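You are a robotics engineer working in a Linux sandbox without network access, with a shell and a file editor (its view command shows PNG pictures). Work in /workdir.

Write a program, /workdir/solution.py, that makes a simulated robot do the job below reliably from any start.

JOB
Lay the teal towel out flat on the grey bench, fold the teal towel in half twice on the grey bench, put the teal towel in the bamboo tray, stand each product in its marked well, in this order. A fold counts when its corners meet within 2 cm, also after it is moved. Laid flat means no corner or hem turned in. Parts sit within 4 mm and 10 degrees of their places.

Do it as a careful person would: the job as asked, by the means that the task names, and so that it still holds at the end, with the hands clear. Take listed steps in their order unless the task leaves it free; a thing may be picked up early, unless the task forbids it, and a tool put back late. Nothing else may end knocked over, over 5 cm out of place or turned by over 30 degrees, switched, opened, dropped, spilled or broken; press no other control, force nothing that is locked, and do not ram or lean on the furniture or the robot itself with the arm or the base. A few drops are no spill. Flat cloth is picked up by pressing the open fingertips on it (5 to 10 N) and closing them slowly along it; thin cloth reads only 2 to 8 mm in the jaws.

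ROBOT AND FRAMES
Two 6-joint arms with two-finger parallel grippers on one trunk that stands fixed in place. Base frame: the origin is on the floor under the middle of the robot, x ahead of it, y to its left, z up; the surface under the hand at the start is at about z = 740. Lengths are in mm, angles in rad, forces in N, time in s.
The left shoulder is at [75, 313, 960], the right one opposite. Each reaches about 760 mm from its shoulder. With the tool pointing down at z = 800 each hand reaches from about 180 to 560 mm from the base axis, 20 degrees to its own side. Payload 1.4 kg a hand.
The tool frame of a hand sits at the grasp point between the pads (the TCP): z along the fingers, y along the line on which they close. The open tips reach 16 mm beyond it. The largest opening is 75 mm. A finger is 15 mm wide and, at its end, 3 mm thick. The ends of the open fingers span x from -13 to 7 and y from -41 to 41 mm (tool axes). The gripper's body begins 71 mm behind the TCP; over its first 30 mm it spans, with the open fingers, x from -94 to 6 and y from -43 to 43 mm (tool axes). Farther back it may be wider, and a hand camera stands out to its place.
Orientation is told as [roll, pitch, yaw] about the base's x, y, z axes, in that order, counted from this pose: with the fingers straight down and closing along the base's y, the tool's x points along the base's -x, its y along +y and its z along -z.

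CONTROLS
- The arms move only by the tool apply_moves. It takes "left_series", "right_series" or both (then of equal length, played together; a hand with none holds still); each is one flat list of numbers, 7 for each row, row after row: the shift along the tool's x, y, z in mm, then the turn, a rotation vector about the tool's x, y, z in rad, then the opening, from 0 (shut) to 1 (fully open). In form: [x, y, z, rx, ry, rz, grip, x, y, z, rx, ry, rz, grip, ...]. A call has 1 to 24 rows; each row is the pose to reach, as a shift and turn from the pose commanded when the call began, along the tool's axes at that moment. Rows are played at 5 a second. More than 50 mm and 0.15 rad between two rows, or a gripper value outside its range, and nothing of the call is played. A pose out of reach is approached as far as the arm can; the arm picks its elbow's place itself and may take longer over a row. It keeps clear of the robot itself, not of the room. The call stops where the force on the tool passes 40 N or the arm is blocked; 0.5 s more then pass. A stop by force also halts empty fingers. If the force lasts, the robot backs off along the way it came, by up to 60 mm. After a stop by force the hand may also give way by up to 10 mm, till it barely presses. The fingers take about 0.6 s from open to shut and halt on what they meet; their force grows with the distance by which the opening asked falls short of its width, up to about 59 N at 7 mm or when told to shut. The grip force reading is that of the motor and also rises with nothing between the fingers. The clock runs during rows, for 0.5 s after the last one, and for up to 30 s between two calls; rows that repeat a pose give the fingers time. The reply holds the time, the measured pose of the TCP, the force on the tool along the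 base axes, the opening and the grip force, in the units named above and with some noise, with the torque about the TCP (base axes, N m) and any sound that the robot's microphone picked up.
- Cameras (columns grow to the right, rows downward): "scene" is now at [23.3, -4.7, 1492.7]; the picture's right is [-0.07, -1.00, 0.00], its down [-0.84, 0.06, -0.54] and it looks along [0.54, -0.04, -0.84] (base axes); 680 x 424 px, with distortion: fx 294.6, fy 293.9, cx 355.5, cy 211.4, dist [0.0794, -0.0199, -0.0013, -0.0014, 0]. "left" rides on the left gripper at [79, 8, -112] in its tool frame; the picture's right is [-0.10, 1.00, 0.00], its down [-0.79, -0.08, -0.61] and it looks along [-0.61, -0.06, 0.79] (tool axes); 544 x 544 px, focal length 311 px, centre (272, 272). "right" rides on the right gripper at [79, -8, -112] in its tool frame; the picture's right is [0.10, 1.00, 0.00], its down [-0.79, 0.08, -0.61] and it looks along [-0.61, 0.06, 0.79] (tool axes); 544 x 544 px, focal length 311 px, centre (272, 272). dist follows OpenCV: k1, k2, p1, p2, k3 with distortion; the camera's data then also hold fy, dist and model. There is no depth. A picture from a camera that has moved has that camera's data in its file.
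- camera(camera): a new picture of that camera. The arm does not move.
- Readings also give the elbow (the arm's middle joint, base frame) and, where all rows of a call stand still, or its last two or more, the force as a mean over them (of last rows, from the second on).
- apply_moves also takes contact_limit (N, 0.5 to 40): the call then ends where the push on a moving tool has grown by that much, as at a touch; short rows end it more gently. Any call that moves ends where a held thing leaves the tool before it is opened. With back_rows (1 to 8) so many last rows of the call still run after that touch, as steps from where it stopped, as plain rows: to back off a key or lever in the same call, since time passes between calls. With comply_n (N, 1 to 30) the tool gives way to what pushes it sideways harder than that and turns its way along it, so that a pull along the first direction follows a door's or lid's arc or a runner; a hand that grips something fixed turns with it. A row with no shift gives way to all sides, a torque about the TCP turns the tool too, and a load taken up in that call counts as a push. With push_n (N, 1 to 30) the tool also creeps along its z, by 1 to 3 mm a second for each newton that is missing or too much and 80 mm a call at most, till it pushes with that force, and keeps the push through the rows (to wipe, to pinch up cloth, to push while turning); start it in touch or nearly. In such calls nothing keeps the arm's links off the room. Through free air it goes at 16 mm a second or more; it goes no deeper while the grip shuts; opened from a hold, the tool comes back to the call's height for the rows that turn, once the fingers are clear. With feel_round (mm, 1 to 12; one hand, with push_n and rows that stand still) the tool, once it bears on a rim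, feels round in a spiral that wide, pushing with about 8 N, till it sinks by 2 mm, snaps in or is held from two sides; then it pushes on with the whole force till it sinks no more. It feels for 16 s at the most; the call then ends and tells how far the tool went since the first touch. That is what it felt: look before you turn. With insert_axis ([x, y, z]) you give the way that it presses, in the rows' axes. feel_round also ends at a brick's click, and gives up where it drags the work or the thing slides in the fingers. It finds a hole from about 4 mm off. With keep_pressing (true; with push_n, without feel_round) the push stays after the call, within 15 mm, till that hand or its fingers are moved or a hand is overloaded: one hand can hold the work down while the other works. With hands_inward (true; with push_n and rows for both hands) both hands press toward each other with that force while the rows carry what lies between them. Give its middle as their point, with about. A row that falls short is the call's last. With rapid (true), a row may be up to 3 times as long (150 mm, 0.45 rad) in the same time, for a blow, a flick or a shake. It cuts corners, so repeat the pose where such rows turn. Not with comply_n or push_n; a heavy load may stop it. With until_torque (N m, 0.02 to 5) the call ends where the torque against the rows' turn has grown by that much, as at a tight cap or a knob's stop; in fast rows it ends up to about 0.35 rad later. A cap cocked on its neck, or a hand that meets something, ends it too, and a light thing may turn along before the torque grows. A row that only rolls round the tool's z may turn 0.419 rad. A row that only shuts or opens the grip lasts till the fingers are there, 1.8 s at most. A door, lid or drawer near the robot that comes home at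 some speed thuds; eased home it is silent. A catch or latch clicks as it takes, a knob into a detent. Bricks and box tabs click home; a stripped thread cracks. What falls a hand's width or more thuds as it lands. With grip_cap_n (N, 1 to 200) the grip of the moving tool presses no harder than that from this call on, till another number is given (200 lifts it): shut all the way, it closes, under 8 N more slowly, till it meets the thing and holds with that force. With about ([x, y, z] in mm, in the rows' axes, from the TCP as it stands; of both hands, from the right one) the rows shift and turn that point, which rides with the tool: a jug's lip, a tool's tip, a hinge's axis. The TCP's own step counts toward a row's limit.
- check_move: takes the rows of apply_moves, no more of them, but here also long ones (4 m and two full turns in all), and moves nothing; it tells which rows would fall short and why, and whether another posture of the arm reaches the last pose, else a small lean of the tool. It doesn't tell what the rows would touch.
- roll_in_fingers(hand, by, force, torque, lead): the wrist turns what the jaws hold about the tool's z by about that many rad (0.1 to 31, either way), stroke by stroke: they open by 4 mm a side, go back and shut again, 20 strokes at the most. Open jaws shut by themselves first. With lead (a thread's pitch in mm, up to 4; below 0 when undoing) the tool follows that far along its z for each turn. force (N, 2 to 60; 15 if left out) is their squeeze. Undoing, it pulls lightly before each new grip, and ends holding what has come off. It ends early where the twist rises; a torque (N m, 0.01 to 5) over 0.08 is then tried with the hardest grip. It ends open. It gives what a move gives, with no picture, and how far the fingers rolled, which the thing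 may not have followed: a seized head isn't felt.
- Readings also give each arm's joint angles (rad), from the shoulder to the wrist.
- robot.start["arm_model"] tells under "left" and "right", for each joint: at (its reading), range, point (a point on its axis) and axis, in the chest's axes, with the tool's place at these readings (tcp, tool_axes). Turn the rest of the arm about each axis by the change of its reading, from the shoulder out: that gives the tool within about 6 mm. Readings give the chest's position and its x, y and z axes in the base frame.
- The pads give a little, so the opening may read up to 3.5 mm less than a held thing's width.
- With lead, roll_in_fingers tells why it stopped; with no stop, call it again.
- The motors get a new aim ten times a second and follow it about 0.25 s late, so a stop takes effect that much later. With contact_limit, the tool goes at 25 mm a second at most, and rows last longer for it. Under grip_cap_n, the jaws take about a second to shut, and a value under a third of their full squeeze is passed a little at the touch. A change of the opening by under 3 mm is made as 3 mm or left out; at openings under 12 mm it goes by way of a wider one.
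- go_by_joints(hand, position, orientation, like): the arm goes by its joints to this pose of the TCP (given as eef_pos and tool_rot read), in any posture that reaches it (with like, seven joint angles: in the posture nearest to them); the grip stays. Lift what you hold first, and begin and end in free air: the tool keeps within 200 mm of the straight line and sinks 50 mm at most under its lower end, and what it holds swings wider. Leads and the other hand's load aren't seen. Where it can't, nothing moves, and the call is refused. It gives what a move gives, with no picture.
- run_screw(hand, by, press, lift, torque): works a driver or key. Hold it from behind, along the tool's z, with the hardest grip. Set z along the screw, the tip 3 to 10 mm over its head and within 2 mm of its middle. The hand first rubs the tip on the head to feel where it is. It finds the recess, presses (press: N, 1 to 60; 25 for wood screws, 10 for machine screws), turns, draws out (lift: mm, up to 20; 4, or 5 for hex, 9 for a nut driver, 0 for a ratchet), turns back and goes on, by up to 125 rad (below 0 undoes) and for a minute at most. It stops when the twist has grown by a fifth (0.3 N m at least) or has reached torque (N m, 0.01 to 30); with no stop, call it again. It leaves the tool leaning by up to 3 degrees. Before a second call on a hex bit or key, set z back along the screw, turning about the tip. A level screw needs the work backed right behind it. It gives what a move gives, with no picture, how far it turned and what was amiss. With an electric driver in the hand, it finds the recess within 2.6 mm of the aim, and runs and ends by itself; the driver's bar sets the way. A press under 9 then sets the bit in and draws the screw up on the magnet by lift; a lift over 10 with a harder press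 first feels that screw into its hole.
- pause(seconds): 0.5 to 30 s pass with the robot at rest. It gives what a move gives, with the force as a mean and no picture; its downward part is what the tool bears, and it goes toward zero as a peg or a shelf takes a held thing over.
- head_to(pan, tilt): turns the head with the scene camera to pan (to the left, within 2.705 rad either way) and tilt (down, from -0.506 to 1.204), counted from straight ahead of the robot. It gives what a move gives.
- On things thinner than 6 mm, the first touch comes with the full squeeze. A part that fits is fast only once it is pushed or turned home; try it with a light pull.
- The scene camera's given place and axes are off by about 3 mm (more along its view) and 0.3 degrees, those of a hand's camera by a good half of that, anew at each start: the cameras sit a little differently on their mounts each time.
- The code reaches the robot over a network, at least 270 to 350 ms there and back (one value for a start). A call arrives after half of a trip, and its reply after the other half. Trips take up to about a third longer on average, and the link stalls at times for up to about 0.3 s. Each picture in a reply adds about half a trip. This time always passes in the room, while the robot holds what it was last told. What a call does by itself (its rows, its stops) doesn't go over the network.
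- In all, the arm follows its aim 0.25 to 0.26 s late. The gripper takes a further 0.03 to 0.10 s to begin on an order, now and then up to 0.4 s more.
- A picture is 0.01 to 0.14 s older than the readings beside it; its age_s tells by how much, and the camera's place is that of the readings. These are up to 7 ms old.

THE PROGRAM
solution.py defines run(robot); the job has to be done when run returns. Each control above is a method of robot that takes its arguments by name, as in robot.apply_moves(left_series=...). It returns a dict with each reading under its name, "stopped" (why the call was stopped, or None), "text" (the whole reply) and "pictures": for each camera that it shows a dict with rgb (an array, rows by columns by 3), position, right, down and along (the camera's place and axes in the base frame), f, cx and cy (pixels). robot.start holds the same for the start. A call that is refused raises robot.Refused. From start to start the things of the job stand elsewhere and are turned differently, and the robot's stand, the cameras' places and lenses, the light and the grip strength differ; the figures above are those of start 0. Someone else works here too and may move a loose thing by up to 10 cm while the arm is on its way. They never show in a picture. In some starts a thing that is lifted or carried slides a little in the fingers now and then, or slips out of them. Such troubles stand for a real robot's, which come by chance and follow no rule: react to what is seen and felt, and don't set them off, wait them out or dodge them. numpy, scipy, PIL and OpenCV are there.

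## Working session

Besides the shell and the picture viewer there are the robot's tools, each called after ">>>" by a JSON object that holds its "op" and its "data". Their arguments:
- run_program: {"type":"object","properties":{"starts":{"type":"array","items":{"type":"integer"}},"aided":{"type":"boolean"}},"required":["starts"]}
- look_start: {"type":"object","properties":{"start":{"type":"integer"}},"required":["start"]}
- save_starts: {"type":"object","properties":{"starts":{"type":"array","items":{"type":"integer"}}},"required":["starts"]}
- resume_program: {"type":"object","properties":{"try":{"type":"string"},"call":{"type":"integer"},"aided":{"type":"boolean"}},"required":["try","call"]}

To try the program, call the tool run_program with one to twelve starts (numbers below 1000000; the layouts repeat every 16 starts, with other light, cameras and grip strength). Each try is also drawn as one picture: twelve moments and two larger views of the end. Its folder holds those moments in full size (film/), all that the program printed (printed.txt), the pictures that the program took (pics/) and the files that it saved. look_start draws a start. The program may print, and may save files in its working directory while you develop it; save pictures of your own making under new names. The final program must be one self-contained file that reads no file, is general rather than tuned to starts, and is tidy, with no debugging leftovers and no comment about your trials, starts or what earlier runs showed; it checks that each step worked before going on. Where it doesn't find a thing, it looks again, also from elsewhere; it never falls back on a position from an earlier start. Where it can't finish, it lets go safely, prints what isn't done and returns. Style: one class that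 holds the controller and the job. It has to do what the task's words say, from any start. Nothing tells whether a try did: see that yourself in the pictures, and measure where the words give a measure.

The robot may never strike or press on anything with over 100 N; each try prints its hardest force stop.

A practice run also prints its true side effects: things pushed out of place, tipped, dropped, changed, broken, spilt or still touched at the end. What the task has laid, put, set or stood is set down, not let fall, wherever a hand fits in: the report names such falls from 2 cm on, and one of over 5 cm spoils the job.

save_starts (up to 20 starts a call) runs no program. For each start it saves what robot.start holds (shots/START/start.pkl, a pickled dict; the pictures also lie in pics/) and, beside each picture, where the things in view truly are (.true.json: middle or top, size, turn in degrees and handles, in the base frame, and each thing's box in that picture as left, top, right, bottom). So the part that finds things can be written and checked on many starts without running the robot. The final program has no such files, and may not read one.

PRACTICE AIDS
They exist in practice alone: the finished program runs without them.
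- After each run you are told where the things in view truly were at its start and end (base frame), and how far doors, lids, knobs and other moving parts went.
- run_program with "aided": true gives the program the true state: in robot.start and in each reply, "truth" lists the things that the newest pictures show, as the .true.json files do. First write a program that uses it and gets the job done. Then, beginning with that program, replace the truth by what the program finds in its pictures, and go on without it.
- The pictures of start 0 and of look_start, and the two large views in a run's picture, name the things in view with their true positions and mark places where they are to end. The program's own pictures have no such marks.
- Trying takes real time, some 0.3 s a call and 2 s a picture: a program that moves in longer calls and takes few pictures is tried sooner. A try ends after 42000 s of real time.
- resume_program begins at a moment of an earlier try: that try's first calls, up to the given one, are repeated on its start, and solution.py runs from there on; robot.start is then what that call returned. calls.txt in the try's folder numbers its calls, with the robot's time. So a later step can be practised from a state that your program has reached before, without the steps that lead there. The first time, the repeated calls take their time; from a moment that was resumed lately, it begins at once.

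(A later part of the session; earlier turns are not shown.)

```bash
cd /workdir && cat src/e_cloth.py
```

```text
    # -------------------------------------------------------------- handling the towel

    def find_lane(self, view):
        """The middle of the free strip of bench between the tray and the goods."""
        grid = ground(200, 565, -500, 450, BENCH + 8, 2)
        red, _, blue = np.moveaxis(sample(view["rgb"], project(view, grid)), -1, 0)
        wooden = grid[(red > 1.5 * blue + 0.1).sum(1) > 2, 0, 1]
        right = placed(self.things["tray"], [(x, y, 0) for x in (-120, 120) for y in (-120, 120)])[:, 1].max()
        left = wooden[wooden > right + 100].min(initial=450)
        margin = min(175, (left - right) / 2)
        return np.clip(-60, right + margin, left - margin)

    def free_spot(self, point):
        """Whether the fingers can pinch at a point and keep clear of the tray's rim, the caddy and the goods."""
        tray, caddy = (abs(relative(self.things[name], point)[:2]) for name in ("tray", "caddy"))
        return abs(tray.max() - 120) > 32 and (caddy - (100, 65)).max() > 32 and point[1] < self.lane + 165

    def pinch_pose(self, hand, point, yaw):
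        """The tool's orientation for a pinch at a point, as upright as there is room for; None if there is none."""
        room, tilt = max(((min(self.room(hand, *by_tips(point + lift * UP, facing(yaw, tilt))) for lift in (-10, 70)), tilt)
                          for tilt in range(-30, 41, 10)), key=lambda option: min(option[0], 10) - abs(option[1]) / 10)
        return facing(yaw, tilt) if room > 2 else None

    def press(self, spots, opening, depth=14):
        """Set the fingertips down on the cloth, each hand at its (point, rotation), and press with some 8 N."""
        self.move({hand: [by_tips(p + 14 * UP, R)] for hand, (p, R) in spots.items()}, opening=opening)
        self.move({hand: [by_tips(p + at_height(p - self.tips(hand), -depth), R)] for hand, (p, R) in spots.items()},
                  step=8)

    def pinch(self, spots, opening, depth=14, sweeps=None):
        """Press the open fingers on the cloth and close them slowly along it. With a sweep (direction, roll) the
        leading finger stays where it is, and the hand rolls on so that the other one keeps down on the bench."""
        self.press(spots, opening, depth)
        pressed = {hand: self.aim(hand) for hand in spots}

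        def row(hand, index, gap):
            p, R = pressed[hand]
            direction, roll = sweeps[hand] if sweeps else (np.zeros(3), 0)
            closed = (opening - max(gap, 6)) / 2
            share = min(1, (opening / max(gap, 6) - 1) / (opening / 20 - 1))
            tips = p + TIP * R[:, 2] + closed * direction - 0.6 * (index % 2) * UP
            return *by_tips(tips, leaning(R, bearing(direction), share * roll)), gap

        for _ in range(4):
            if self.play({hand: [row(hand, i, gap) for i, gap in enumerate(
                    [*np.linspace(self.opening[hand], min(13, self.opening[hand]), 13)[1:], 0, 0])] for hand in spots}):
                break
            self.opening.update({hand: self.gap(hand) * (self.gap(hand) > 13) for hand in spots})
            self.move({hand: [row(hand, 0, self.gap(hand))[:2]] for hand in spots}, step=8)

    def holds(self, hand):
        return self.opening[hand] == 0 and self.gap(hand) > 1.2

    def set_opening(self, hands, opening):
        self.play({hand: [(*self.aim(hand), opening)] for hand in hands})

    def rise(self, hands, by=50):
        """Lift the hands, also where a first call ends because the fingers turn out to be empty."""
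        tops = [{hand: (self.tips(hand) + by * UP, self.aim(hand)[1]) for hand in hands}]
        return self.carry(tops, step=25, rest=0) or self.carry(tops, step=25, rest=0)

    def drape(self, stations, **options):
        """Carry the cloth through stations. Tells whether the hands got there and still hold it."""
        return self.carry(stations, **options) and all(self.holds(hand) for hand in stations[0])

    def let_go(self, hands=HANDS, opening=45):
        self.set_opening(hands, opening)
        self.rise(hands, 60)
        self.park(hands)

    def take_corner(self, hand, corner, grips):
        """Pinch a corner, seen as (point, inward bearing, merit), and lift it a little. Gives the twist of the grip
        that held, or None."""
        point, inward, merit = corner
        for inset, aside, twist, opening in grips:
            def spot():
                place = point + inset * heading(inward) - aside * SIDE[hand] * heading(inward + 90)
                return place, self.pinch_pose(hand, place, inward + twist * SIDE[hand])

            place, R = spot()
            if R is None:
                continue
            if self.pose(hand)[0][2] < 830:
                self.move({hand: [by_tips(place + 75 * UP, R)]}, opening=OPEN)
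            else:
                self.travel({hand: by_tips(place + 75 * UP, R)}, opening=OPEN)
            near = [c for c in self.towel_corners(self.look(hand), point[2])
                    if np.linalg.norm(c[0] - point) < 25 and abs(wrapped(c[1] - inward)) < 30]
            if near:
                point, inward, _ = near[0]
            elif merit > 10:
                return None
            place, better = spot()
            self.pinch({hand: (place, R if better is None else better)}, opening)
            self.rise([hand], 45)
            if self.holds(hand):
                return twist
        return None

    def trail(self):
        """Draw the towel out over the lane by the right hand, so that it fans out from there. Except for the first
        time it hangs from the hand before, each time turned and let down differently. Tells if it is still held."""
        lane = self.lane * heading(90)
        way = [(lane + (300, -110, 845), facing(38)), (lane + (305, -169, 795), facing(60, 25))]
        if self.trails:
            down = [(480, -25, 940, 25), (420, -130, 835, 10)] if self.trails % 3 else [(400, 45, 940, 20), (305, -30, 835, 5)]
            way = [(at_height(self.tips("right"), 940), self.aim("right")[1])]
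            for *place, lean in (450, 10, 1040, 40), (505, 65, 1130, 50), (500, 60, 1050, 42), *down, (300, -150, 775, 0):
                R = facing(self.trails * 37 % 90 - 20)
                way.append((lane + place, leaning(R, bearing(lane + place - arm_base("right")), lean)))
        self.trails += 1
        return self.drape([{"right": spot} for spot in way], step=30)

    def next_corner(self, corners, least):
        """Of these corners the one that looks most like the other end of a hem that leads to the right hand, if it
        scores enough."""
        def score(corner):
            hem = (self.tips("right") - corner[0])[:2]
            return (corner[2] - 0.3 * abs(abs(wrapped(corner[1] - bearing(hem))) - 44)
                    - 0.6 * max(0, abs(np.linalg.norm(hem) - 245) - 15))

        return max((corner for corner in corners if score(corner) > least), key=score, default=None)

    def pinchable(self, view):
        """The towel's corners that lie clear of other things."""
        return [corner for corner in self.towel_corners(view) if self.free_spot(corner[0] + 26 * heading(corner[1]))]

    def spread(self, first):
        """Take the towel by this corner, trail it till the next corner lies free, and hang it out by the two. Tells
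        whether the towel was taken up at all."""
        flip = 180 * (abs(wrapped(first[1] - 35)) > 100)
        grips = [(17, 0, flip, 36), (24, 0, flip, 42), (33, 0, flip, 50), (40, 0, flip, 62)]
        twists = {"right": self.take_corner("right", first, grips[not self.trails:])}
        self.robot.held(first)
        for tries in range(9 * self.holds("right")):
            if not self.trail():
                break
            corners = self.pinchable(self.look("scene"))
            second = self.next_corner(corners, 15 - tries / 2 if self.trails > 1 else 0)
            self.robot.hung(second)
            if second:
                flip = 180 * (abs(wrapped(second[1] + 35)) > 100)
                grips = [(30, 12, 45, 44), (30, 12, 45, 48), (33, 0, 0, 54)] if not flip else [(26, 0, 180, 44)] * 2
                twists["left"] = self.take_corner("left", second, grips)
                self.robot.held(second)
                if twists["left"] is not None and self.hang_out(twists):
                    return True
                self.park(["left"])
            elif any(merit > 22 for _, _, merit in corners) and tries >= 4 * (first[2] > 10 and self.gap("right") < 6):
                break
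        self.lay_down([{hand: (np.array([300, self.lane + 115 * SIDE[hand], 752]), self.aim(hand)[1])
                        for hand in HANDS if self.holds(hand)}])
        return twists["right"] is not None

    def hang_out(self, twists):
        """Lift the towel by the two corners that the hands hold, and lay it down flat. Tells whether the grips held."""
        half = np.clip(np.linalg.norm(self.tips("left") - self.tips("right")) / 2 - 3, 105, 130)

        def hem(x, z, reach):
            return {hand: (np.array([x, self.lane + half * SIDE[hand], z]),
                           leaning(leaning(facing((twists[hand] % 180 * 0.9 - 52) * SIDE[hand]), -90 * SIDE[hand], 17),
                                   0, reach)) for hand in HANDS}

        self.carry([hem(330, 880, 10), hem(450, 1025, 25), hem(530, 1045, 38)], step=30)
        if self.holds("right") and not self.holds("left"):
            return False
        self.lay_down([hem(440, 890, 20), hem(325, 778, 5), hem(275, 757, -5), hem(250, 753, -12), hem(250, 741, -12)])
        return True

    def lay_down(self, stations):
        """Lay the hanging towel down along stations, also if one hand has lost it, and let go."""
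        if stations[0] and not self.carry(stations, step=20):
            self.carry(stations[len(stations) > 1:], step=20)
        self.let_go()

    def redrape(self, quad, far):
        """Lift the towel by its far or its near corners till it hangs free, and lay it down again. The way down
        starts at a shallow slope, so that the lower hem trails and isn't tucked under."""
        right, left = quad[[1, 2] if far else [0, 3]]
        across = unit(left - right)
        along = np.cross(UP, across) * (1 if far else -1)
        holding = self.take_edge({"right": (right, along, across), "left": (left, along, -across)}, 1)
        if holding is None:
            return self.let_go()
        half = (TOWEL - sum(inset for inset, _ in holding.values())) / 2 - 6
        if far:
            way = [(450, 850, 0), (330, 1045, 0), (212, 1050, -10), (285, 1000, -5), (505, 775, 0), (525, 751, 0)]
        else:
            way = [(320, 850, 10), (470, 1045, 35), (595, 1050, 55), (520, 1000, 45), (300, 775, 10), (280, 751, 0)]
        stations = [{hand: (np.array([x, self.lane + half * SIDE[hand], z]), leaning(facing(-90 * SIDE[hand]), 0, lean))
                     for hand in HANDS} for x, z, lean in way]
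        self.carry(stations[:3], step=30, rest=5)
        self.lay_down(stations[3:])

    def smooth(self, quad):
        """Draw the two near corners towards the robot and apart, with the shut fingers pressing on them."""
        spots, ends = {}, {}
        for hand, corner in (("right", quad[0]), ("left", quad[3])):
            R = leaning(leaning(facing(-60 * SIDE[hand]), -90 * SIDE[hand], 10), 0, -8)
            spots[hand] = corner + 28 * unit(quad.mean(0) - corner), R
            ends[hand] = by_tips((225, self.lane + 141 * SIDE[hand], CLOTH - 13), R)
        if self.travel({hand: by_tips(p + 50 * UP, R) for hand, (p, R) in spots.items()}, opening=0):
            self.press(spots, 0, 12)
            self.move({hand: [pose] for hand, pose in ends.items()}, step=10)
            self.rise(HANDS, 60)

    def towel_middle(self, view):
        """The point deepest inside the towel's outline where it can be pinched."""
        outline = self.towel_outline(view)[0]
        spots = ((outline[::40] + outline[::40, None]) / 2).reshape(-1, 3)
        return max(spots, key=lambda spot: cv2.pointPolygonTest(outline[:, :2].astype("f4"), tuple(spot[:2]), True)
                   - 99 * (not self.free_spot(spot)))

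    def lay_flat(self):
        """Get the towel to lie flat in the lane, with four free corners. Gives those."""
        smoothed = lifts = misses = 0
        for _ in range(40):
            view = self.overlook()
            quad, sides, area = self.towel_quad(view)
            corners = self.towel_corners(view)
            free = [next((c for c in corners if np.linalg.norm(c[0] - q) < 15 and c[2] > 0
                          and abs(wrapped(c[1] - bearing(quad.mean(0) - q))) < 25), None) for q in quad]
            near, far = (bool(area > least and free[i] and free[i - 3] and 265 < sides[i] < 335)
                         for i, least in ((3, 0.55), (1, 0.6)))
            self.robot.p('FLAT', round(area, 3), sides.round(), [bool(f) for f in free], quad[[0, 3], :2].round().tolist())
            in_lane = (abs(quad[[0, 3], :2] - [(220, self.lane - 157), (220, self.lane + 157)]) < 35).all()
            if area > 0.955 and all(free) and sides.min() > 290 and in_lane:
                return quad
            if area > (0.72 if near else 0.85) and smoothed < 1 + (area > 0.85):
                smoothed += 1
                self.smooth(quad)
                continue
            smoothed = 0
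            if (near or far) and lifts < 3:
                self.redrape(quad, far and (not near or lifts % 2 == 0))
                lifts += 1
            else:
                corners = sorted(self.pinchable(view), key=lambda c: abs(wrapped(c[1] - 10)) / (12 + 9 * self.trails) - c[2])
                corners = corners[:3] + [(self.towel_middle(view), 30, 0)]
                misses = 0 if self.spread(corners[misses % len(corners)]) else misses + 1
                lifts = 0
        raise Unfinished("the towel won't lie flat")

    def take_edge(self, grips, layers):
        """Pinch and raise corners that lie in so many layers; a grip is (corner, along, across), two directions into
        the cloth, and the fingers close along the first. Gives each hand's way across and its tilt, or None."""
        back, across_by, opening, roll, more_roll, least_tilt, least_gap = PINCHES[layers]
        holding = {}

        def sweep(hand, p, R):
            along = grips[hand][1]
            tips = p + TIP * R[:, 2] + opening / 2 * along
            return along, next((angle for angle in range(more_roll, 0, -2)
                                if self.room(hand, *by_tips(tips, leaning(R, bearing(along), angle))) > 1), 0)

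        def spot(hand, height):
            corner, along, across = grips[hand]
            point = at_height(corner + back * along + across_by * across, BENCH + 4.5 * layers)
            for tilt in range(least_tilt, 41, 5):
                R = leaning(facing(bearing(across), tilt), bearing(along), roll)
                if self.room(hand, *by_tips(point, R)) > 3:
                    break
            return point + height * UP, R

        if not self.travel(self.station({hand: spot(hand, 60) for hand in grips}), opening=OPEN):
            return None
        for _ in range(3):
            empty = [hand for hand in grips if hand not in holding]
            for hand in empty:
                corner, along, across = grips[hand]
                grips[hand] = self.towel_end(self.look(hand), corner, -along, across, 4.5 * layers), along, across
                if grips[hand][0] is None:
                    return None
            poses = self.station({hand: spot(hand, 0) for hand in grips})
            poses = {hand: poses[hand] for hand in empty}
            self.pinch({hand: (p + TIP * R[:, 2], R) for hand, (p, R) in poses.items()}, opening,
                       14 + 4 * (layers == 4), {hand: sweep(hand, *pose) for hand, pose in poses.items()})
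            taken = {hand: ((self.tips(hand) - grips[hand][0]) @ grips[hand][2],
                            np.degrees(np.arcsin(poses[hand][1][:, 2] @ grips[hand][2]))) for hand in empty}
            self.rise(empty, 28)
            holding.update({hand: taken[hand] for hand in empty if self.holds(hand) and self.gap(hand) > least_gap})
            if len(holding) == len(grips):
                return holding
            empty = [hand for hand in empty if hand not in holding]
            for hand in filter(self.holds, empty):  # too few layers: lay them back
                self.move({hand: [(poses[hand][0] + 4 * UP, poses[hand][1])]}, step=10)
                self.set_opening([hand], opening)
                self.rise([hand], 28)
            self.shift(empty, 30 * UP, opening=OPEN)
            back, opening, roll = back + 2, min(OPEN, opening + 6), roll + 3
        return None

    def fold(self, quad, layers):
        """Fold the far edge onto the near one."""
        along = unit(quad[0] + quad[3] - quad[1] - quad[2])
        across = {hand: SIDE[hand] * np.cross(UP, along) for hand in HANDS}
        holding = self.take_edge({"right": (quad[1], along, across["right"]),
                                  "left": (quad[2], along, across["left"])}, layers)
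        if holding is None:
            return self.let_go()
        x, y, _ = quad[[0, 3]].mean(0)  # the rising hands draw the towel off the robot and to the middle of the lane
        drawn = np.array([max(0, 280 - x), np.clip(self.lane + 5 - y, -15, 15) * (layers == 1), 0])
        ends = {"right": quad[0] + drawn, "left": quad[3] + drawn}
        span = np.linalg.norm(self.tips("left") - self.tips("right"))

        def station(before, height, trail):
            tips = {hand: at_height(ends[hand] - (short + before) * along + (holding[hand][0] + inwards) * across[hand],
                                    BENCH + 7 * layers + height) for hand, (short, inwards) in FOLDS[layers].items()}
            strain = max(0, np.linalg.norm(tips["left"] - tips["right"]) - span - 4)
            return {hand: (tips[hand] + strain / 2 * across[hand],
                           leaning(facing(bearing(across[hand]), holding[hand][1]), bearing(-along), trail))
                    for hand in HANDS}

        # The way down is steep, so that the flap doesn't drag the towel along, and ends with the hem lying flat.
        for way in ([(200, 80, 0), (178, 152, 0), (135, 122, 0), (95, 94, 0), (60, 70, 0)], [(25, 40, 20)],
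                    [(11, 22, 35), (0, 9 if layers == 1 else 4, 40)]):
            if not self.drape([station(*place) for place in way], step=12):
                self.carry([station(25, 40, 20), station(0, 12, 30)], step=12)
                break
            seen = {hand: self.towel_end(self.look(hand), ends[hand], along, across[hand], 4.5 * layers)
                    for hand in HANDS}
            moved = {hand: corner - ends[hand] for hand, corner in seen.items() if corner is not None}
            for hand in HANDS:
                ends[hand] = ends[hand] + moved.get(hand, sum(moved.values()))
                if hand in moved: self.robot.p('W', hand, ends[hand], None, (self.tips(hand) - ends[hand]).round(), np.round(holding[hand]))
        aside = {hand: self.aim(hand)[1][:, 1] * np.sign(self.aim(hand)[1][2, 1]) for hand in HANDS}
        self.play({hand: [(*self.aim(hand, (gap - 5) / 2 * aside[hand]), gap) for gap in (12, 20, 28, 36, 44, 44)]
                   for hand in HANDS})
        self.carry([station(-4, 27, 34), station(-18, 42, 26), station(-18, 90, 10)], step=10)

    def slide(self, middle, goal, angle, via=None):
        """Press the open fingers on the middle of the folded towel, turn it by an angle and slide it to a goal; it
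        may do the first of the turn at another point. The hand goes a little farther, as the arm and the cloth give."""
        stops = [middle, goal] if via is None else [middle, via, via, goal]
        stops[-1] = goal + unit(goal - stops[-2]) * min(12, np.linalg.norm(goal - stops[-2]))
        angle += np.clip(angle / 2, -13, 13)
        R = facing(35 - angle / 2)
        if self.travel(self.station({"right": (middle + 45 * UP, R)}), opening=OPEN):
            self.press({"right": (middle, R)}, OPEN, 9)
            z = self.aim("right")[0][2] - TIP
            self.carry([{"right": (at_height(stop, z), turn(np.radians(share * angle) * UP) @ R)}
                        for stop, share in zip(stops[1:], (1,) if via is None else (0, 0.55, 1))], step=12)
            self.rise(["right"], 60)

    def stroke(self, quad):
        """Hold the stack down where its creases meet and stroke its top layer out towards the loose corners."""
        out, side = unit(quad[3] - quad[2]), unit(quad[3] - quad[0])
        middle = at_height(quad.mean(0), BENCH + 20)
        pin = middle - 44 * (out + side), leaning(facing(45), bearing(out + side), 20)
        R = leaning(facing(-30), bearing(-2 * out - side), 25)
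        way = [at_height(middle + ahead * out + aside * side, BENCH + z)
               for ahead, aside, z in ((0, 36, 60), (0, 36, 30), (5, 38, 13), (76, 56, 13), (100, 62, 30))]
        self.travel(self.station({"right": (pin[0] + 40 * UP, pin[1]), "left": (way[0], R)}), opening=24)
        self.press({"right": pin}, 24, 22)
        self.carry([{"left": (p, R)} for p in way[1:]], step=8)
        self.rise(HANDS, 50)

    def put_in_tray(self, quad):
        """Take the stack by the middle of its second crease, which faces the tray, and draw it over the rim."""
        along, across = unit(quad[3] - quad[0]), unit(quad[1] - quad[0])
        holding = self.take_edge({"right": (quad[0], along, across)}, 4)
        if holding:
            tray = self.things["tray"]
            yaw = squared(tray[2])
            middle = at_height(tray, 0) + (holding["right"][0] - TOWEL / 4) * heading(yaw)
            way = [(at_height(self.tips("right"), 790), leaning(facing(bearing(across)), bearing(along), 25))]
            way += [(middle + back * heading(yaw + 90) + z * UP, leaning(facing(yaw), yaw + 90, lean))
                    for back, z, lean in ((110, 820, 20), (-35, 805, 20), (-62, 768, 25))]
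            self.drape([{"right": spot} for spot in way], step=12)
        self.let_go(["right"], 55)
```

```bash
cd /workdir && cat src/h_job.py src/d_towel.py
```

```text
    # -------------------------------------------------------------- the job

    def folded(self, view, layers):
        """The towel's corners, if its outline is that of a towel that lies in so many layers; else None."""
        quad, sides, area = self.towel_quad(view, layers)
        self.robot.tw(layers, quad, sides, area)
        wanted, slack = ((152, 152, 305, 305), 32) if layers == 2 else ((153,) * 4, 42)
        return quad if 0.88 < area * layers < 1.16 and abs(np.sort(sides) - wanted).max() < slack else None

    def corner_gap(self, quad, index, height):
        """Look straight down on a corner of the folded towel, and tell how far apart its layers' corners lie."""
        quad = quad * (1, 1, 0) + height * UP
        yaw = -bearing(quad[index] - arm_base("right"))
        self.travel({"right": self.viewpoint("right", quad[index], 180, yaw, -10)}, opening=OPEN)
        gap = self.corner_spread(self.look("right"), quad, index)
        self.robot.gap(index, height, gap)
        return gap

    def fold_twice(self, quad, limit):
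        """Fold the flat towel, turn the strip so that it points ahead, and fold it again, while all goes well."""
        self.fold(quad, 1)
        strip = self.folded(self.overlook(), 2)
        if strip is None or any(self.corner_gap(strip, index, BENCH + 11) > limit for index in (3, 0)):
            return
        goal = np.array([354, self.lane - 55, strip[0, 2]])
        for tries in range(5):
            ahead = strip[1] + strip[2] - strip[0] - strip[3]
            crosswise = np.linalg.norm(ahead) < 1.5 * TOWEL
            angle = -bearing(ahead) - 90 * crosswise
            if abs(angle) > 8 + 3 * tries or np.linalg.norm(strip.mean(0) - goal) > 20 + 3 * tries:
                self.slide(strip.mean(0) + UP, goal, angle, goal + (5, 68, 0) if crosswise else None)
            else:
                self.fold(strip, 2)
            strip = self.folded(self.overlook(), 2)
            if strip is None:
                return

    def tidy(self):
        """Stroke the twice folded towel if its loose corners need it. Gives how far apart they lie."""
        for enough in (18, NEAT, np.inf):
            stack = self.folded(self.overlook(), 4)
            gap = np.inf if stack is None else self.corner_gap(stack, 3, BENCH + 17)
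            if not enough < gap < 45:
                return gap
            self.stroke(stack)

    def stow(self):
        """Turn the stack's second crease to the tray, and put the stack in. Gives how far apart its corners lie
        there, infinitely far if it didn't get there."""
        loose = 135  # the bearing of the loose corners from the stack's middle
        slides = 0
        for _ in range(7):
            stack = self.folded(self.survey(["tray"]), 4)
            if stack is None:
                break
            stack = np.roll(stack, 2 - (stack @ heading(loose)).argmax(), 0)
            middle, (x, y, yaw) = at_height(stack.mean(0), BENCH + 17), self.things["tray"]
            if abs(relative(self.things["tray"], stack)[:, :2]).max() < 122:
                return self.corner_gap(stack, 2, BENCH + 22)
            if abs(middle[1] - self.lane) > 130:
                break
            goal = np.array([np.clip(x - (self.lane - y) * np.tan(np.radians(squared(yaw))), 330, 430), self.lane, middle[2]])
            loose = 45 + 0.7 * squared(yaw)
            angle = wrapped(loose - 45 - bearing(stack[1] + stack[2] - stack[0] - stack[3]))
            if abs(angle) > 10 + 3 * slides or np.linalg.norm(middle - goal) > 25 + 6 * slides:
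                slides += 1
                self.slide(middle, goal, angle)
            else:
                self.put_in_tray(stack)
        return np.inf

    def do_towel(self):
        """Lay the towel flat, fold it twice and put it in the tray; where that goes wrong, open it and begin anew.
        Tells whether its corners meet."""
        for limit in [NEAT] * (ATTEMPTS - 2) + [2 * NEAT] * 2:
            self.lane = self.find_lane(self.survey(["tray"]))
            self.fold_twice(self.lay_flat(), limit + 1)
            gap = self.stow() if self.tidy() <= limit + 1 else np.inf
            if gap <= limit:
                return gap <= NEAT
            self.robot.again()
        raise Unfinished("the towel isn't folded and in the tray")

    def stop_safely(self):
        """Set down what the hands hold, and take them away."""
        if self.taken_at is not None:
            self.set_down(self.taken_at)
        self.lay_down([{hand: (at_height(self.tips(hand), CLOTH + 10), self.aim(hand)[1])
                        for hand in HANDS if self.holds(hand)}])

    def run(self):
        left_to_do = ["fold the towel and put it in the tray", "stand the products in their wells"]
        try:
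            self.calibrate()
            neat = self.do_towel()
            left_to_do[:1] = [] if neat else ["make the towel's corners meet within 2 cm"]
            self.stand_products()
            left_to_do.pop()
            self.park()
        except (Unfinished, self.robot.Refused) as trouble:
            print("Stopped:", trouble)
            with suppress(self.robot.Refused):
                self.stop_safely()
        print("Not done: " + "; ".join(left_to_do) if left_to_do else "Done.")
    # -------------------------------------------------------------- seeing the towel

    def towel_outline(self, view, z=CLOTH - 1, folded=False):
        """The towel's outline at height z, anticlockwise in steps of 1 mm, and which of it is in plain view."""
        light = cv2.GaussianBlur(view["rgb"], (0, 0), 0.7) ** 2
        grid = ground(160, 900, -680, 520, z, 1.0)
        pixels = project(view, grid)
        red, green, blue = np.moveaxis(sample(light, pixels), -1, 0)
        clear = sample(view["clear"], pixels) > 0.99
        teal, sheen = ((green > ratio * red + 0.01) & (blue > 0.53 * green) & (blue < 1.4 * green) & clear
                       for ratio in (1.75, 1.2 if folded else 1.75))
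        teal = cv2.morphologyEx(teal.astype("u1"), cv2.MORPH_OPEN, np.ones((3, 3)))
        teal = cv2.morphologyEx(teal, cv2.MORPH_CLOSE, np.ones((41, 41))) & sheen  # cloth seen aslant looks pale
        outlines = cv2.findContours(teal, cv2.RETR_EXTERNAL, cv2.CHAIN_APPROX_NONE)[0]
        if not outlines or max(map(cv2.contourArea, outlines)) < 400:
            return None, None
        cells = max(outlines, key=cv2.contourArea)[::-1, 0]
        plain = cv2.erode(clear.astype("u1"), np.ones((7, 7)))[cells[:, 1], cells[:, 0]]
        points = gaussian_filter1d(grid[cells[:, 1], cells[:, 0]], 1.5, axis=0, mode="wrap")
        run = np.r_[0, np.linalg.norm(np.diff(points, axis=0), axis=1).cumsum()]
        steps = np.arange(0, run[-1])
        return np.array([np.interp(steps, run, column) for column in points.T]).T, np.interp(steps, run, plain) > 0.5

    def towel_corners(self, view, z=CLOTH - 1, folded=False):
        """The outline's corners as (point, inward bearing, merit), the most like a free corner of the towel first."""
        outline, plain = self.towel_outline(view, z, folded)
        if outline is None:
            return []
        ahead, behind = (unit(np.roll(outline, n, 0) - outline) for n in (-18, 18))
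        bend = np.degrees(np.arctan2(np.cross(ahead, behind)[:, 2], (ahead * behind).sum(1))) % 360
        corners = []
        for i in np.flatnonzero((bend == minimum_filter1d(bend, 25, mode="wrap")) & (bend < 140)):
            sides, lengths = [], []
            for way in (1, -1):
                index = (i + way * np.arange(5, 70)) % len(outline)
                seen = outline[index[:np.r_[plain[index], False].argmin()]]
                if len(seen) >= 10:
                    middle = seen[:20].mean(0)
                    along = np.linalg.svd(seen[:20] - middle)[2][0]
                    along *= np.sign(along @ (middle - outline[i]))
                    sides.append((middle, along))
                    lengths.append(np.r_[abs(np.cross(along, seen - middle)[:, 2]) < 3, False].argmin())
            if len(sides) == 2:
                (a, u), (b, v) = sides
                angle = (bearing(v) - bearing(u)) % 360
                point = a + u * np.cross(b - a, v)[2] / np.cross(u, v)[2] if 30 < angle < 150 else outline[i]
                blunt = np.linalg.norm(outline - point, axis=1).min()
                merit = min(lengths) / 2 - 0.7 * max(0, abs(angle - 90) - 8) - 5 * max(0, blunt - 3)
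                corners.append((point if blunt < 8 else outline[i], bearing(u) + angle / 2, merit))
        return sorted(corners, key=lambda corner: -corner[2])

    def towel_quad(self, view, layers=1):
        """The outline's four outermost points (near right, far right, far left, near left), the lengths of the
        sides that start at them, and the outline's share of the open towel's area."""
        outline, _ = self.towel_outline(view, BENCH + 4 * min(layers, 3))
        if outline is None:
            raise Unfinished("the towel isn't to be seen")
        angle = squared(cv2.minAreaRect(outline[:, :2].astype("f4"))[2])
        quad = np.array([outline[(outline @ heading(angle + a)).argmax()] for a in (-135, -45, 45, 135)])
        sides = np.linalg.norm(quad - np.roll(quad, -1, 0), axis=1)
        return quad, sides, cv2.contourArea(outline[:, :2].astype("f4")) / TOWEL ** 2

    def towel_end(self, view, near, outward, across, height):
        """Where the towel's side, seen from beside it, ends in the outward direction; None if not near the point.
        The end is measured in a plane that faces the camera, so that its height matters little."""
        outline, plain = self.towel_outline(view, BENCH + 2, True)
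        if outline is None:
            return None
        axes, origin = np.array([outward, across, UP]), at_height(near, BENCH)
        points, eye = (outline - origin) @ axes.T, axes @ (view["eye"] - origin)
        end = 0
        for window in (70, 32):
            side = points[abs(points[:, 0] - end + window) < window / 2, 1].min(initial=99)
            sight = np.array([0, side - eye[1], height - eye[2]])
            profile = eye + (points - eye) * ((sight @ sight) / ((points - eye) @ sight))[:, None]
            reach = np.where(np.hypot(profile[:, 1] - side, profile[:, 2] - height) < 16, profile[:, 0], -999)
            end = reach.max()
        return near + end * outward + side * across if np.hypot(end, side) < 60 and plain[reach.argmax()] else None


    def corner_spread(self, view, quad, index):
        """How far apart the layers' corners lie at one corner of the folded towel, from a view straight down on it:
        the widest distance among the outline's corners there and the corner of the top layer."""
        grid = ground(-100, 35, -100, 35, 0, 0.5)
        points = quad[index] + grid[..., :2] @ unit(quad[index] - quad[[index - 1, index - 3]])
        log = cv2.GaussianBlur(np.log(sample(view["rgb"], project(view, points)) + 0.03), (0, 0), 1.3)
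        red, green, blue = np.moveaxis(log, -1, 0)
        teal = (green - red > 0.12) & (green - blue < 0.4) & (green - blue > -0.25)
        teal = cv2.morphologyEx(teal.astype("u1"), cv2.MORPH_OPEN, np.ones((3, 3)))
        if not teal[60:130, 60:130].any():
            return np.inf
        gx, gy = (cv2.Sobel(green - cv2.GaussianBlur(green, (0, 0), 3), -1, i, 1 - i) for i in (1, 0))
        lines = np.linalg.norm(cv2.GaussianBlur(np.dstack([gx * gx - gy * gy, 2 * gx * gy]), (0, 0), 2), axis=2)
        plain = cv2.distanceTransform(teal & (lines < 9 * np.median(lines[teal > 0])), cv2.DIST_L2, 5) > 8.5
        faces, pieces = (cv2.connectedComponents(mask.astype("u1"))[1] for mask in (plain, teal))
        top, whole = (grid[labels == np.bincount(labels[60:130, 60:130].ravel(), minlength=2)[1:].argmax() + 1]
                      for labels in (faces, pieces))
        if not len(top):
            return np.inf
        ends = np.array([whole[(whole @ heading(angle)).argmax()] for angle in range(-5, 96, 5)])
        sharp = (np.linalg.norm(ends[2:] - ends[:-2], axis=1) < 4) & (ends[1:-1].min(1) > -50)
        corners = np.r_[ends[1:-1][sharp], [top[(top @ heading(45)).argmax()] + (6, 6, 0)]]
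        return np.linalg.norm(corners[:, None] - corners, axis=2).max()
```

```bash
cd /workdir && cat src/c_see.py
```

```text
    # -------------------------------------------------------------- pictures

    def look(self, camera):
        """A new picture, white-balanced on the bench, with the camera's true place."""
        picture = self.robot.camera(camera=camera)["pictures"][camera]
        view = {
            "camera": camera,
            "given": (np.array(picture["position"], float),
                      np.array([picture[axis] for axis in ("right", "down", "along")], float).T),
            "focal": np.array([picture["f"], picture.get("fy", picture["f"])]),
            "centre": np.array([picture["cx"], picture["cy"]]) - 0.5,
            "dist": picture.get("dist", [0] * 5),
            "slack": np.zeros(6),
        }
        rgb = np.asarray(picture["rgb"], "f4")
        clear = np.ones(rgb.shape[:2], "u1")
        if camera in HANDS:
            view["read"] = self.read_pose(camera)
        self.aim_camera(view)
        for hand in HANDS:
            for part in self.arm_parts(hand, hand == camera):
                if hand == camera or ((part - view["eye"]) @ view["axes"][:, 2]).min() > 20:
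                    cv2.fillConvexPoly(clear, cv2.convexHull(project(view, part).astype("i4")), 0)
        view["clear"] = clear.astype("f4")
        pixels = project(view, ground(200, 900, -500, 500, BENCH, 8))
        colours = sample(rgb, pixels)[sample(view["clear"], pixels) > 0.99]
        if len(colours) < 20:
            colours = rgb.reshape(-1, 3)
        darkest = colours.min(1)
        view["rgb"] = rgb / np.median(colours[darkest >= 0.8 * np.percentile(darkest, 95)], 0).clip(20)
        return view

    def overlook(self):
        """A picture of the whole bench with the hands out of the way."""
        self.park()
        return self.look("scene")

    def arm_parts(self, hand, own_view):
        """Points whose convex hulls cover the arm; for its own camera only the gripper."""
        p, R = self.pose(hand)
        half = self.gap(hand) / 2
        parts = [[(x, y, z) for x in (12, -96) for y in (-46, 46) for z in (-66, -130)]]
        for side in (-1, 1):
            parts.append([(x, side * (half + y), 17) for x in (6, -8) for y in (-2, 4)]
                         + [(x, side * (half + y), z) for x in (12, -82) for y in (-2, 27) for z in (-48, -72)])
        parts = [np.array(part) @ R.T + p for part in parts]
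        if not own_view:
            joints = [*arm_joints(hand, p, R)[0][1:5], R @ [-44, 0, -110] + p]
            links = [(*pair, 48) for pair in zip(joints, joints[1:])] + [(joints[3], R @ [92, 0, -115] + p, 24)]
            ball = unit(np.indices((3, 3, 3)).reshape(3, -1).T - 1.0)
            parts += [np.r_[a + radius * ball, b + radius * ball] for a, b, radius in links]
        return parts

    def aim_camera(self, view):
        """Set the view's eye and axes from its given place and the calibration, and for a hand its true pose."""
        eye, axes = view["given"]
        camera = view["camera"]
        mount = self.mounts[camera]
        if camera in HANDS:
            p, R = view["read"]
            true_p, true_R = self.true_pose(camera, p, R)
            eye, axes = true_p + true_R @ R.T @ (eye - p), true_R @ R.T @ axes
        view["eye"] = eye + axes @ mount[:3] + view["slack"][:3]
        view["axes"] = turn(view["slack"][3:]) @ axes @ turn(mount[3:])
        if camera in HANDS:
            twist = turn(view["slack"][3:])
            view["tool"] = eye + view["slack"][:3] + twist @ (true_p - eye), twist @ true_R

    # -------------------------------------------------------------- fitting edge models to pictures

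    def trace(self, view, spots, across, span, contrast=None):
        """Search span pixels to each side of these spots for an edge with the given contrast, or with any. Gives
        the edges' pixels, their strengths (0 where there is none), and where the spot is in plain view."""
        step = max(0.5, span / 20)
        offsets = np.arange(-span - 3 * step, span + 3.1 * step, step)
        pixels = spots[:, None] + offsets[:, None] * across[:, None]
        if ("light", step) not in view:
            view["light", step] = cv2.GaussianBlur(view["rgb"] ** 2, (0, 0), 1.4 * step)
        light = sample(view["light", step], pixels)
        clear = sample(view["clear"], pixels) > 0.99
        rise = (light[:, 4:] - light[:, :-4]) * (clear[:, 4:] & clear[:, :-4])[..., None]
        if contrast is None:
            weight = 0.7 / (light[:, 5:-1] + light[:, 1:-5] + 0.03)
            steps = [np.linalg.norm(weight * part, axis=2) for part in (rise[:, :-2], rise[:, 1:-1], rise[:, 2:])]
        else:
            steps = [(contrast[:, None] * part).sum(2) for part in (rise[:, :-2], rise[:, 1:-1], rise[:, 2:])]
        before, peak, after = steps
        offsets, rows = offsets[3:-3], np.arange(len(spots))
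        strong = (peak >= before) & (peak > after) & (peak > 0.05) & (before > 0) & (after > 0)
        best = (strong * np.minimum(peak, 0.6 if contrast is None else 0.3) * (1 - 0.5 * (offsets / span) ** 2)).argmax(1)
        before, peak, after = before[rows, best], peak[rows, best], after[rows, best]
        shift = offsets[best] + step / 2 * (before - after) / np.minimum(before - 2 * peak + after, -1e-6)
        visible = clear[:, len(offsets) // 2 + 3]
        return spots + shift[:, None] * across, peak * (strong[rows, best] & visible), visible

    def match_edges(self, view, name, span):
        """Search for a thing's expected edges; gives points, pixels and directions, and how many are in view."""
        candidates, normals, contrast, coarse = EDGES[name]
        if view["camera"] == "scene":
            span = min(span, 4)
        pose = self.things[name]
        candidates, normals = placed(pose, candidates), placed((0, 0, pose[2]), normals)
        spots = project(view, candidates)
        along = project(view, candidates[:, 0] + 0.1 * np.cross(UP, normals)) - spots[:, 0]
        across = unit(along[:, ::-1] * [1, -1])
        across *= np.sign(((project(view, candidates[:, 0] + 0.1 * normals) - spots[:, 0]) * across).sum(1))[:, None]
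        outermost = np.arange(len(spots)), (spots * across[:, None]).sum(2).argmax(1)
        pixels, strength, visible = self.trace(view, spots[outermost], across, span, contrast)
        visible &= coarse | (span <= 8)
        if name == "bench" and view["camera"] == "scene":
            visible &= normals[:, 0] > -0.5  # the robot's own deck hides the near edge
        found = visible & (strength > 0)
        return candidates[outermost][found], pixels[found], across[found], visible.sum()

    def fit(self, views, names, spans, calibrate=(), still=False, slack=1.0):
        """Fit the named things' edges to the views, by moving the things (unless they are still), each view's
        camera within its slack, and the cameras to calibrate. Gives each view's share of edges that match."""
        hands = [hand for hand in HANDS if hand in calibrate]
        blocks = {name: (self.things[name], np.array([30, 30, 10]) * (1e-5 if still else 1)) for name in names}
        for i, view in enumerate(views):
            blocks[i] = view["slack"], slack * np.repeat([1, 0.003], 3)
        for camera in calibrate:
            blocks["mount", camera] = self.mounts[camera], np.repeat([1.2, 0.002] if camera in HANDS else [2, 0.003], 3)
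        for hand in hands:
            blocks["joints", hand] = self.errors[hand], [0.02, 0.05, 0.06, 0.07, 0.04, 0.04] + [0.015] * 4
        ends = np.cumsum([len(values) for values, _ in blocks.values()])
        columns = {key: slice(end - len(blocks[key][0]), end) for key, end in zip(blocks, ends)}
        prior = np.diag(1 / np.concatenate([sigma for _, sigma in blocks.values()]) ** 2)
        for hand in hands:  # the joints' errors mostly cancel out at the fingertips
            p = np.array([400, 300 * SIDE[hand], 780])
            pivots, axes, shares, _ = arm_joints(hand, p, facing())
            shift = np.cross(axes, p - pivots).T @ shares / 5
            prior[columns["joints", hand], columns["joints", hand]] += shift.T @ shift
        counts = np.zeros((len(views), len(names), 2))
        for span in spans:
            matches = {(i, name): self.match_edges(view, name, span) for i, view in enumerate(views) for name in names}
            for _ in range(3):
                system = prior.copy()
                slope = prior @ np.concatenate([values * (key not in names) for key, (values, _) in blocks.items()])
                steps = {name: self.things[name].copy() for name in names}
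                for (i, name), (points, pixels, across, visible) in matches.items():
                    error, rows = self.edge_errors(views[i], i, name, points, pixels, across, calibrate)
                    jacobian = np.zeros((len(error), len(prior)))
                    for key, part in rows.items():
                        jacobian[:, columns[key]] = part
                    weight = (1 + (error / (0.3 * span)) ** 2) ** -2 / (0.6 * span) ** 2
                    system += jacobian.T @ (jacobian * weight[:, None])
                    slope += jacobian.T @ (weight * error)
                    counts[i, names.index(name)] = (abs(error) < 1).sum(), visible
                change = np.linalg.solve(system, -slope)
                for key, (values, _) in blocks.items():
                    values += change[columns[key]]
                for view in views:
                    self.aim_camera(view)
                for (i, name), (points, *rest) in matches.items():
                    matches[i, name] = placed(self.things[name], relative(steps[name], points)), *rest
        return counts[..., 0].sum(1) / np.maximum(counts[..., 1].sum(1), 40)

    def lock_on(self, view, names):
        """A first guess at an arm's errors: of several tries, the one whose edges fit its picture best."""
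        hand, best = view["camera"], (-1, None)
        for pitch in np.radians([0, -3, 3]):
            for side in np.radians([0, -2.5, 2.5]):
                self.errors[hand][:] = np.r_[-0.45 * side, 0.7 * pitch, -0.9 * pitch, 1.2 * pitch, side, np.zeros(5)]
                self.mounts[hand][:] = view["slack"][:] = 0
                self.aim_camera(view)
                share = self.fit([view], names, (24, 14, 8, 5, 3), [hand], still=True)[0]
                if share > best[0]:
                    best = share, self.errors[hand].copy()
        self.errors[hand][:] = best[1]
        self.mounts[hand][:] = view["slack"][:] = 0
        self.aim_camera(view)
        return best[0]

    def edge_errors(self, view, index, name, points, pixels, across, calibrate):
        """How far the points lie from their edges, in pixels, and how that changes with each block of unknowns."""
        error, *nudged = (((project(view, points + d) - pixels) * across).sum(1)
                          for d in np.vstack([np.zeros(3), 0.01 * np.eye(3)]))
        push = (np.array(nudged) - error).T / 0.01
        twist = np.cross(points - view["eye"], push)
        spin = np.radians(np.cross(points - at_height(self.things[name], 0), push)[:, 2])
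        rows = {name: np.c_[push[:, :2], spin], index: -np.c_[push, twist]}
        camera = view["camera"]
        if camera in calibrate:
            rows["mount", camera] = -np.c_[push @ view["axes"], twist @ view["axes"]]
            if camera in HANDS:
                pivots, axes, shares, _ = arm_joints(camera, *view["read"])
                rows["joints", camera] = -(np.cross(points[:, None] - pivots, push[:, None]) * axes).sum(2) @ shares
        return error, rows

    # -------------------------------------------------------------- finding the furniture

    def find_bench(self, view):
        """The bench's pose, from its far edge and its two side edges."""
        grid = ground(450, 1400, -1000, 1000, BENCH, 4)
        grey = sample(view["rgb"], project(view, grid)).min(2) > 0.5
        grey = cv2.morphologyEx(grey.astype("u1"), cv2.MORPH_OPEN, np.ones((9, 9)))
        outline = max(cv2.findContours(grey, cv2.RETR_EXTERNAL, cv2.CHAIN_APPROX_NONE)[0], key=cv2.contourArea)[:, 0]
        outline = grid[outline[:, 1], outline[:, 0]]
        best = (0, None)
        for yaw in np.arange(-20, 20.5, 0.5):
            x, y, _ = placed((0, 0, -yaw), outline).T
            xs, ys = np.arange(400, 800, 4), np.arange(-300, 300, 4)
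            far = (abs(x - 425 - xs[:, None]) < 8).sum(1)
            sides = (abs(abs(y - ys[:, None]) - 595) < 8).sum(1)
            if far.max() + sides.max() > best[0]:
                centre = placed((0, 0, yaw), [xs[far.argmax()], ys[sides.argmax()], 0])
                best = far.max() + sides.max(), np.array([centre[0], centre[1], yaw])
        return best[1]

    def find_wooden(self, view, name):
        """The pose of the tray or the caddy that fits a level view of the bench best, near the last one if any."""
        scale = 0.4

        def detail(rgb):
            log = np.log(rgb.astype("f4") + 0.06)
            layers = np.dstack([log.mean(2), 1.5 * (log[..., 0] - log[..., 1]), 1.5 * (log[..., 2] - log[..., 1])])
            wide = 12 if name == "caddy" else 30
            return cv2.GaussianBlur(layers, (0, 0), 2 * scale) - cv2.GaussianBlur(layers, (0, 0), wide * scale)

        size = 270 if name == "caddy" else 370
        window = (100, 1000, -750, 650)
        if name in self.things:
            window = self.things[name][[0, 0, 1, 1]] + np.array([-1, 1, -1, 1]) * (size / 2 + 115)
        grid = ground(*window, CADDY_TOP, 1 / scale)
        level = detail(sample(view["rgb"], project(view, grid), 0.8))
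        patch = ground(-size / 2, size / 2, -size / 2, size / 2, 0, 1 / scale)
        best = (-1, None)
        for yaw in range(0, 360 if name == "caddy" else 90, 5):
            x, y, _ = np.moveaxis(placed((0, 0, -yaw), patch), -1, 0)
            model = np.full(patch.shape, 0.9)
            model[(abs(x) < 100) & (abs(y) < 65) if name == "caddy" else np.maximum(abs(x), abs(y)) < 120] = WOOD
            for well_x, well_y, radius, colour in WELLS.values() if name == "caddy" else ():
                model[np.hypot(x - well_x, y - well_y) < radius] = WOOD / 2
                model[(abs(x - well_x) < 25.5) & (abs(y - label_row(well_y)) < 6)] = colour
            _, score, _, (column, row) = cv2.minMaxLoc(cv2.matchTemplate(level, detail(model), cv2.TM_CCORR_NORMED))
            if score > best[0]:
                best = score, np.array([*(grid[row, column, :2] + size / 2), yaw], float)
        return best[1]

    # -------------------------------------------------------------- calibrating

    def viewpoint(self, hand, target, distance, yaw=0, tilt=20, roll=0):
        """A pose from which the hand's camera sees the target clear of the fingers; yaw counts from the arm."""
        R = facing(bearing(target - arm_base(hand)) + yaw, tilt, roll)
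        return target - R @ (distance * np.array([-0.22, 0, 0.975]) + [79, 8 * SIDE[hand], -112]), R

    def survey(self, names=("tray", "caddy")):
        """Find the tray or the caddy in the scene camera's picture, if need be with the head turned aside."""
        def fits(name):
            return name in self.things and self.fit([view], [name], (4, 4, 2))[0] > 0.45

        pan, tilt = self.head
        known = {name: pose.copy() for name, pose in self.things.items()}
        for aside in (0, 0.3, -0.3):
            if aside:
                self.reading = self.robot.head_to(pan=pan + aside, tilt=tilt)
            view = self.overlook()
            if "bench" not in self.things:
                known["bench"] = self.things["bench"] = self.find_bench(view)
            for name in names:
                if not fits(name):
                    self.things[name] = self.find_wooden(view, name)
            missing = [name for name in names if not fits(name)]
            if not missing:
                break
            self.things = {name: pose.copy() for name, pose in known.items()}
        if aside:
            self.reading = self.robot.head_to(pan=pan, tilt=tilt)
        if missing:
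            raise Unfinished(f"the {missing[0]} isn't to be seen")
        return view

    def calibrate(self):
        """Measure both arms' errors and the cameras' mounts from a few pictures of the furniture."""
        views = [self.survey()]
        self.fit(views, FURNITURE, (4, 4, 2))
        targets = {"left": at_height(self.things["caddy"], 760), "right": at_height(self.things["tray"], 760)}
        angles = {"left": [(340, 0, 35, 0), (280, -60, 20, 30), (280, 60, 20, -30)],
                  "right": [(330, 0, 10, 0), (300, 80, 10, -20), (320, -40, 20, 20)]}
        for i in range(3):
            self.travel({hand: self.viewpoint(hand, targets[hand], *angles[hand][i]) for hand in HANDS})
            for hand in HANDS:
                views.append(self.look(hand))
                if i == 0:
                    self.lock_on(views[-1], FURNITURE)
        return self.fit(views, FURNITURE, (14, 8, 5, 3, 2, 2), HANDS + ("scene",))
```

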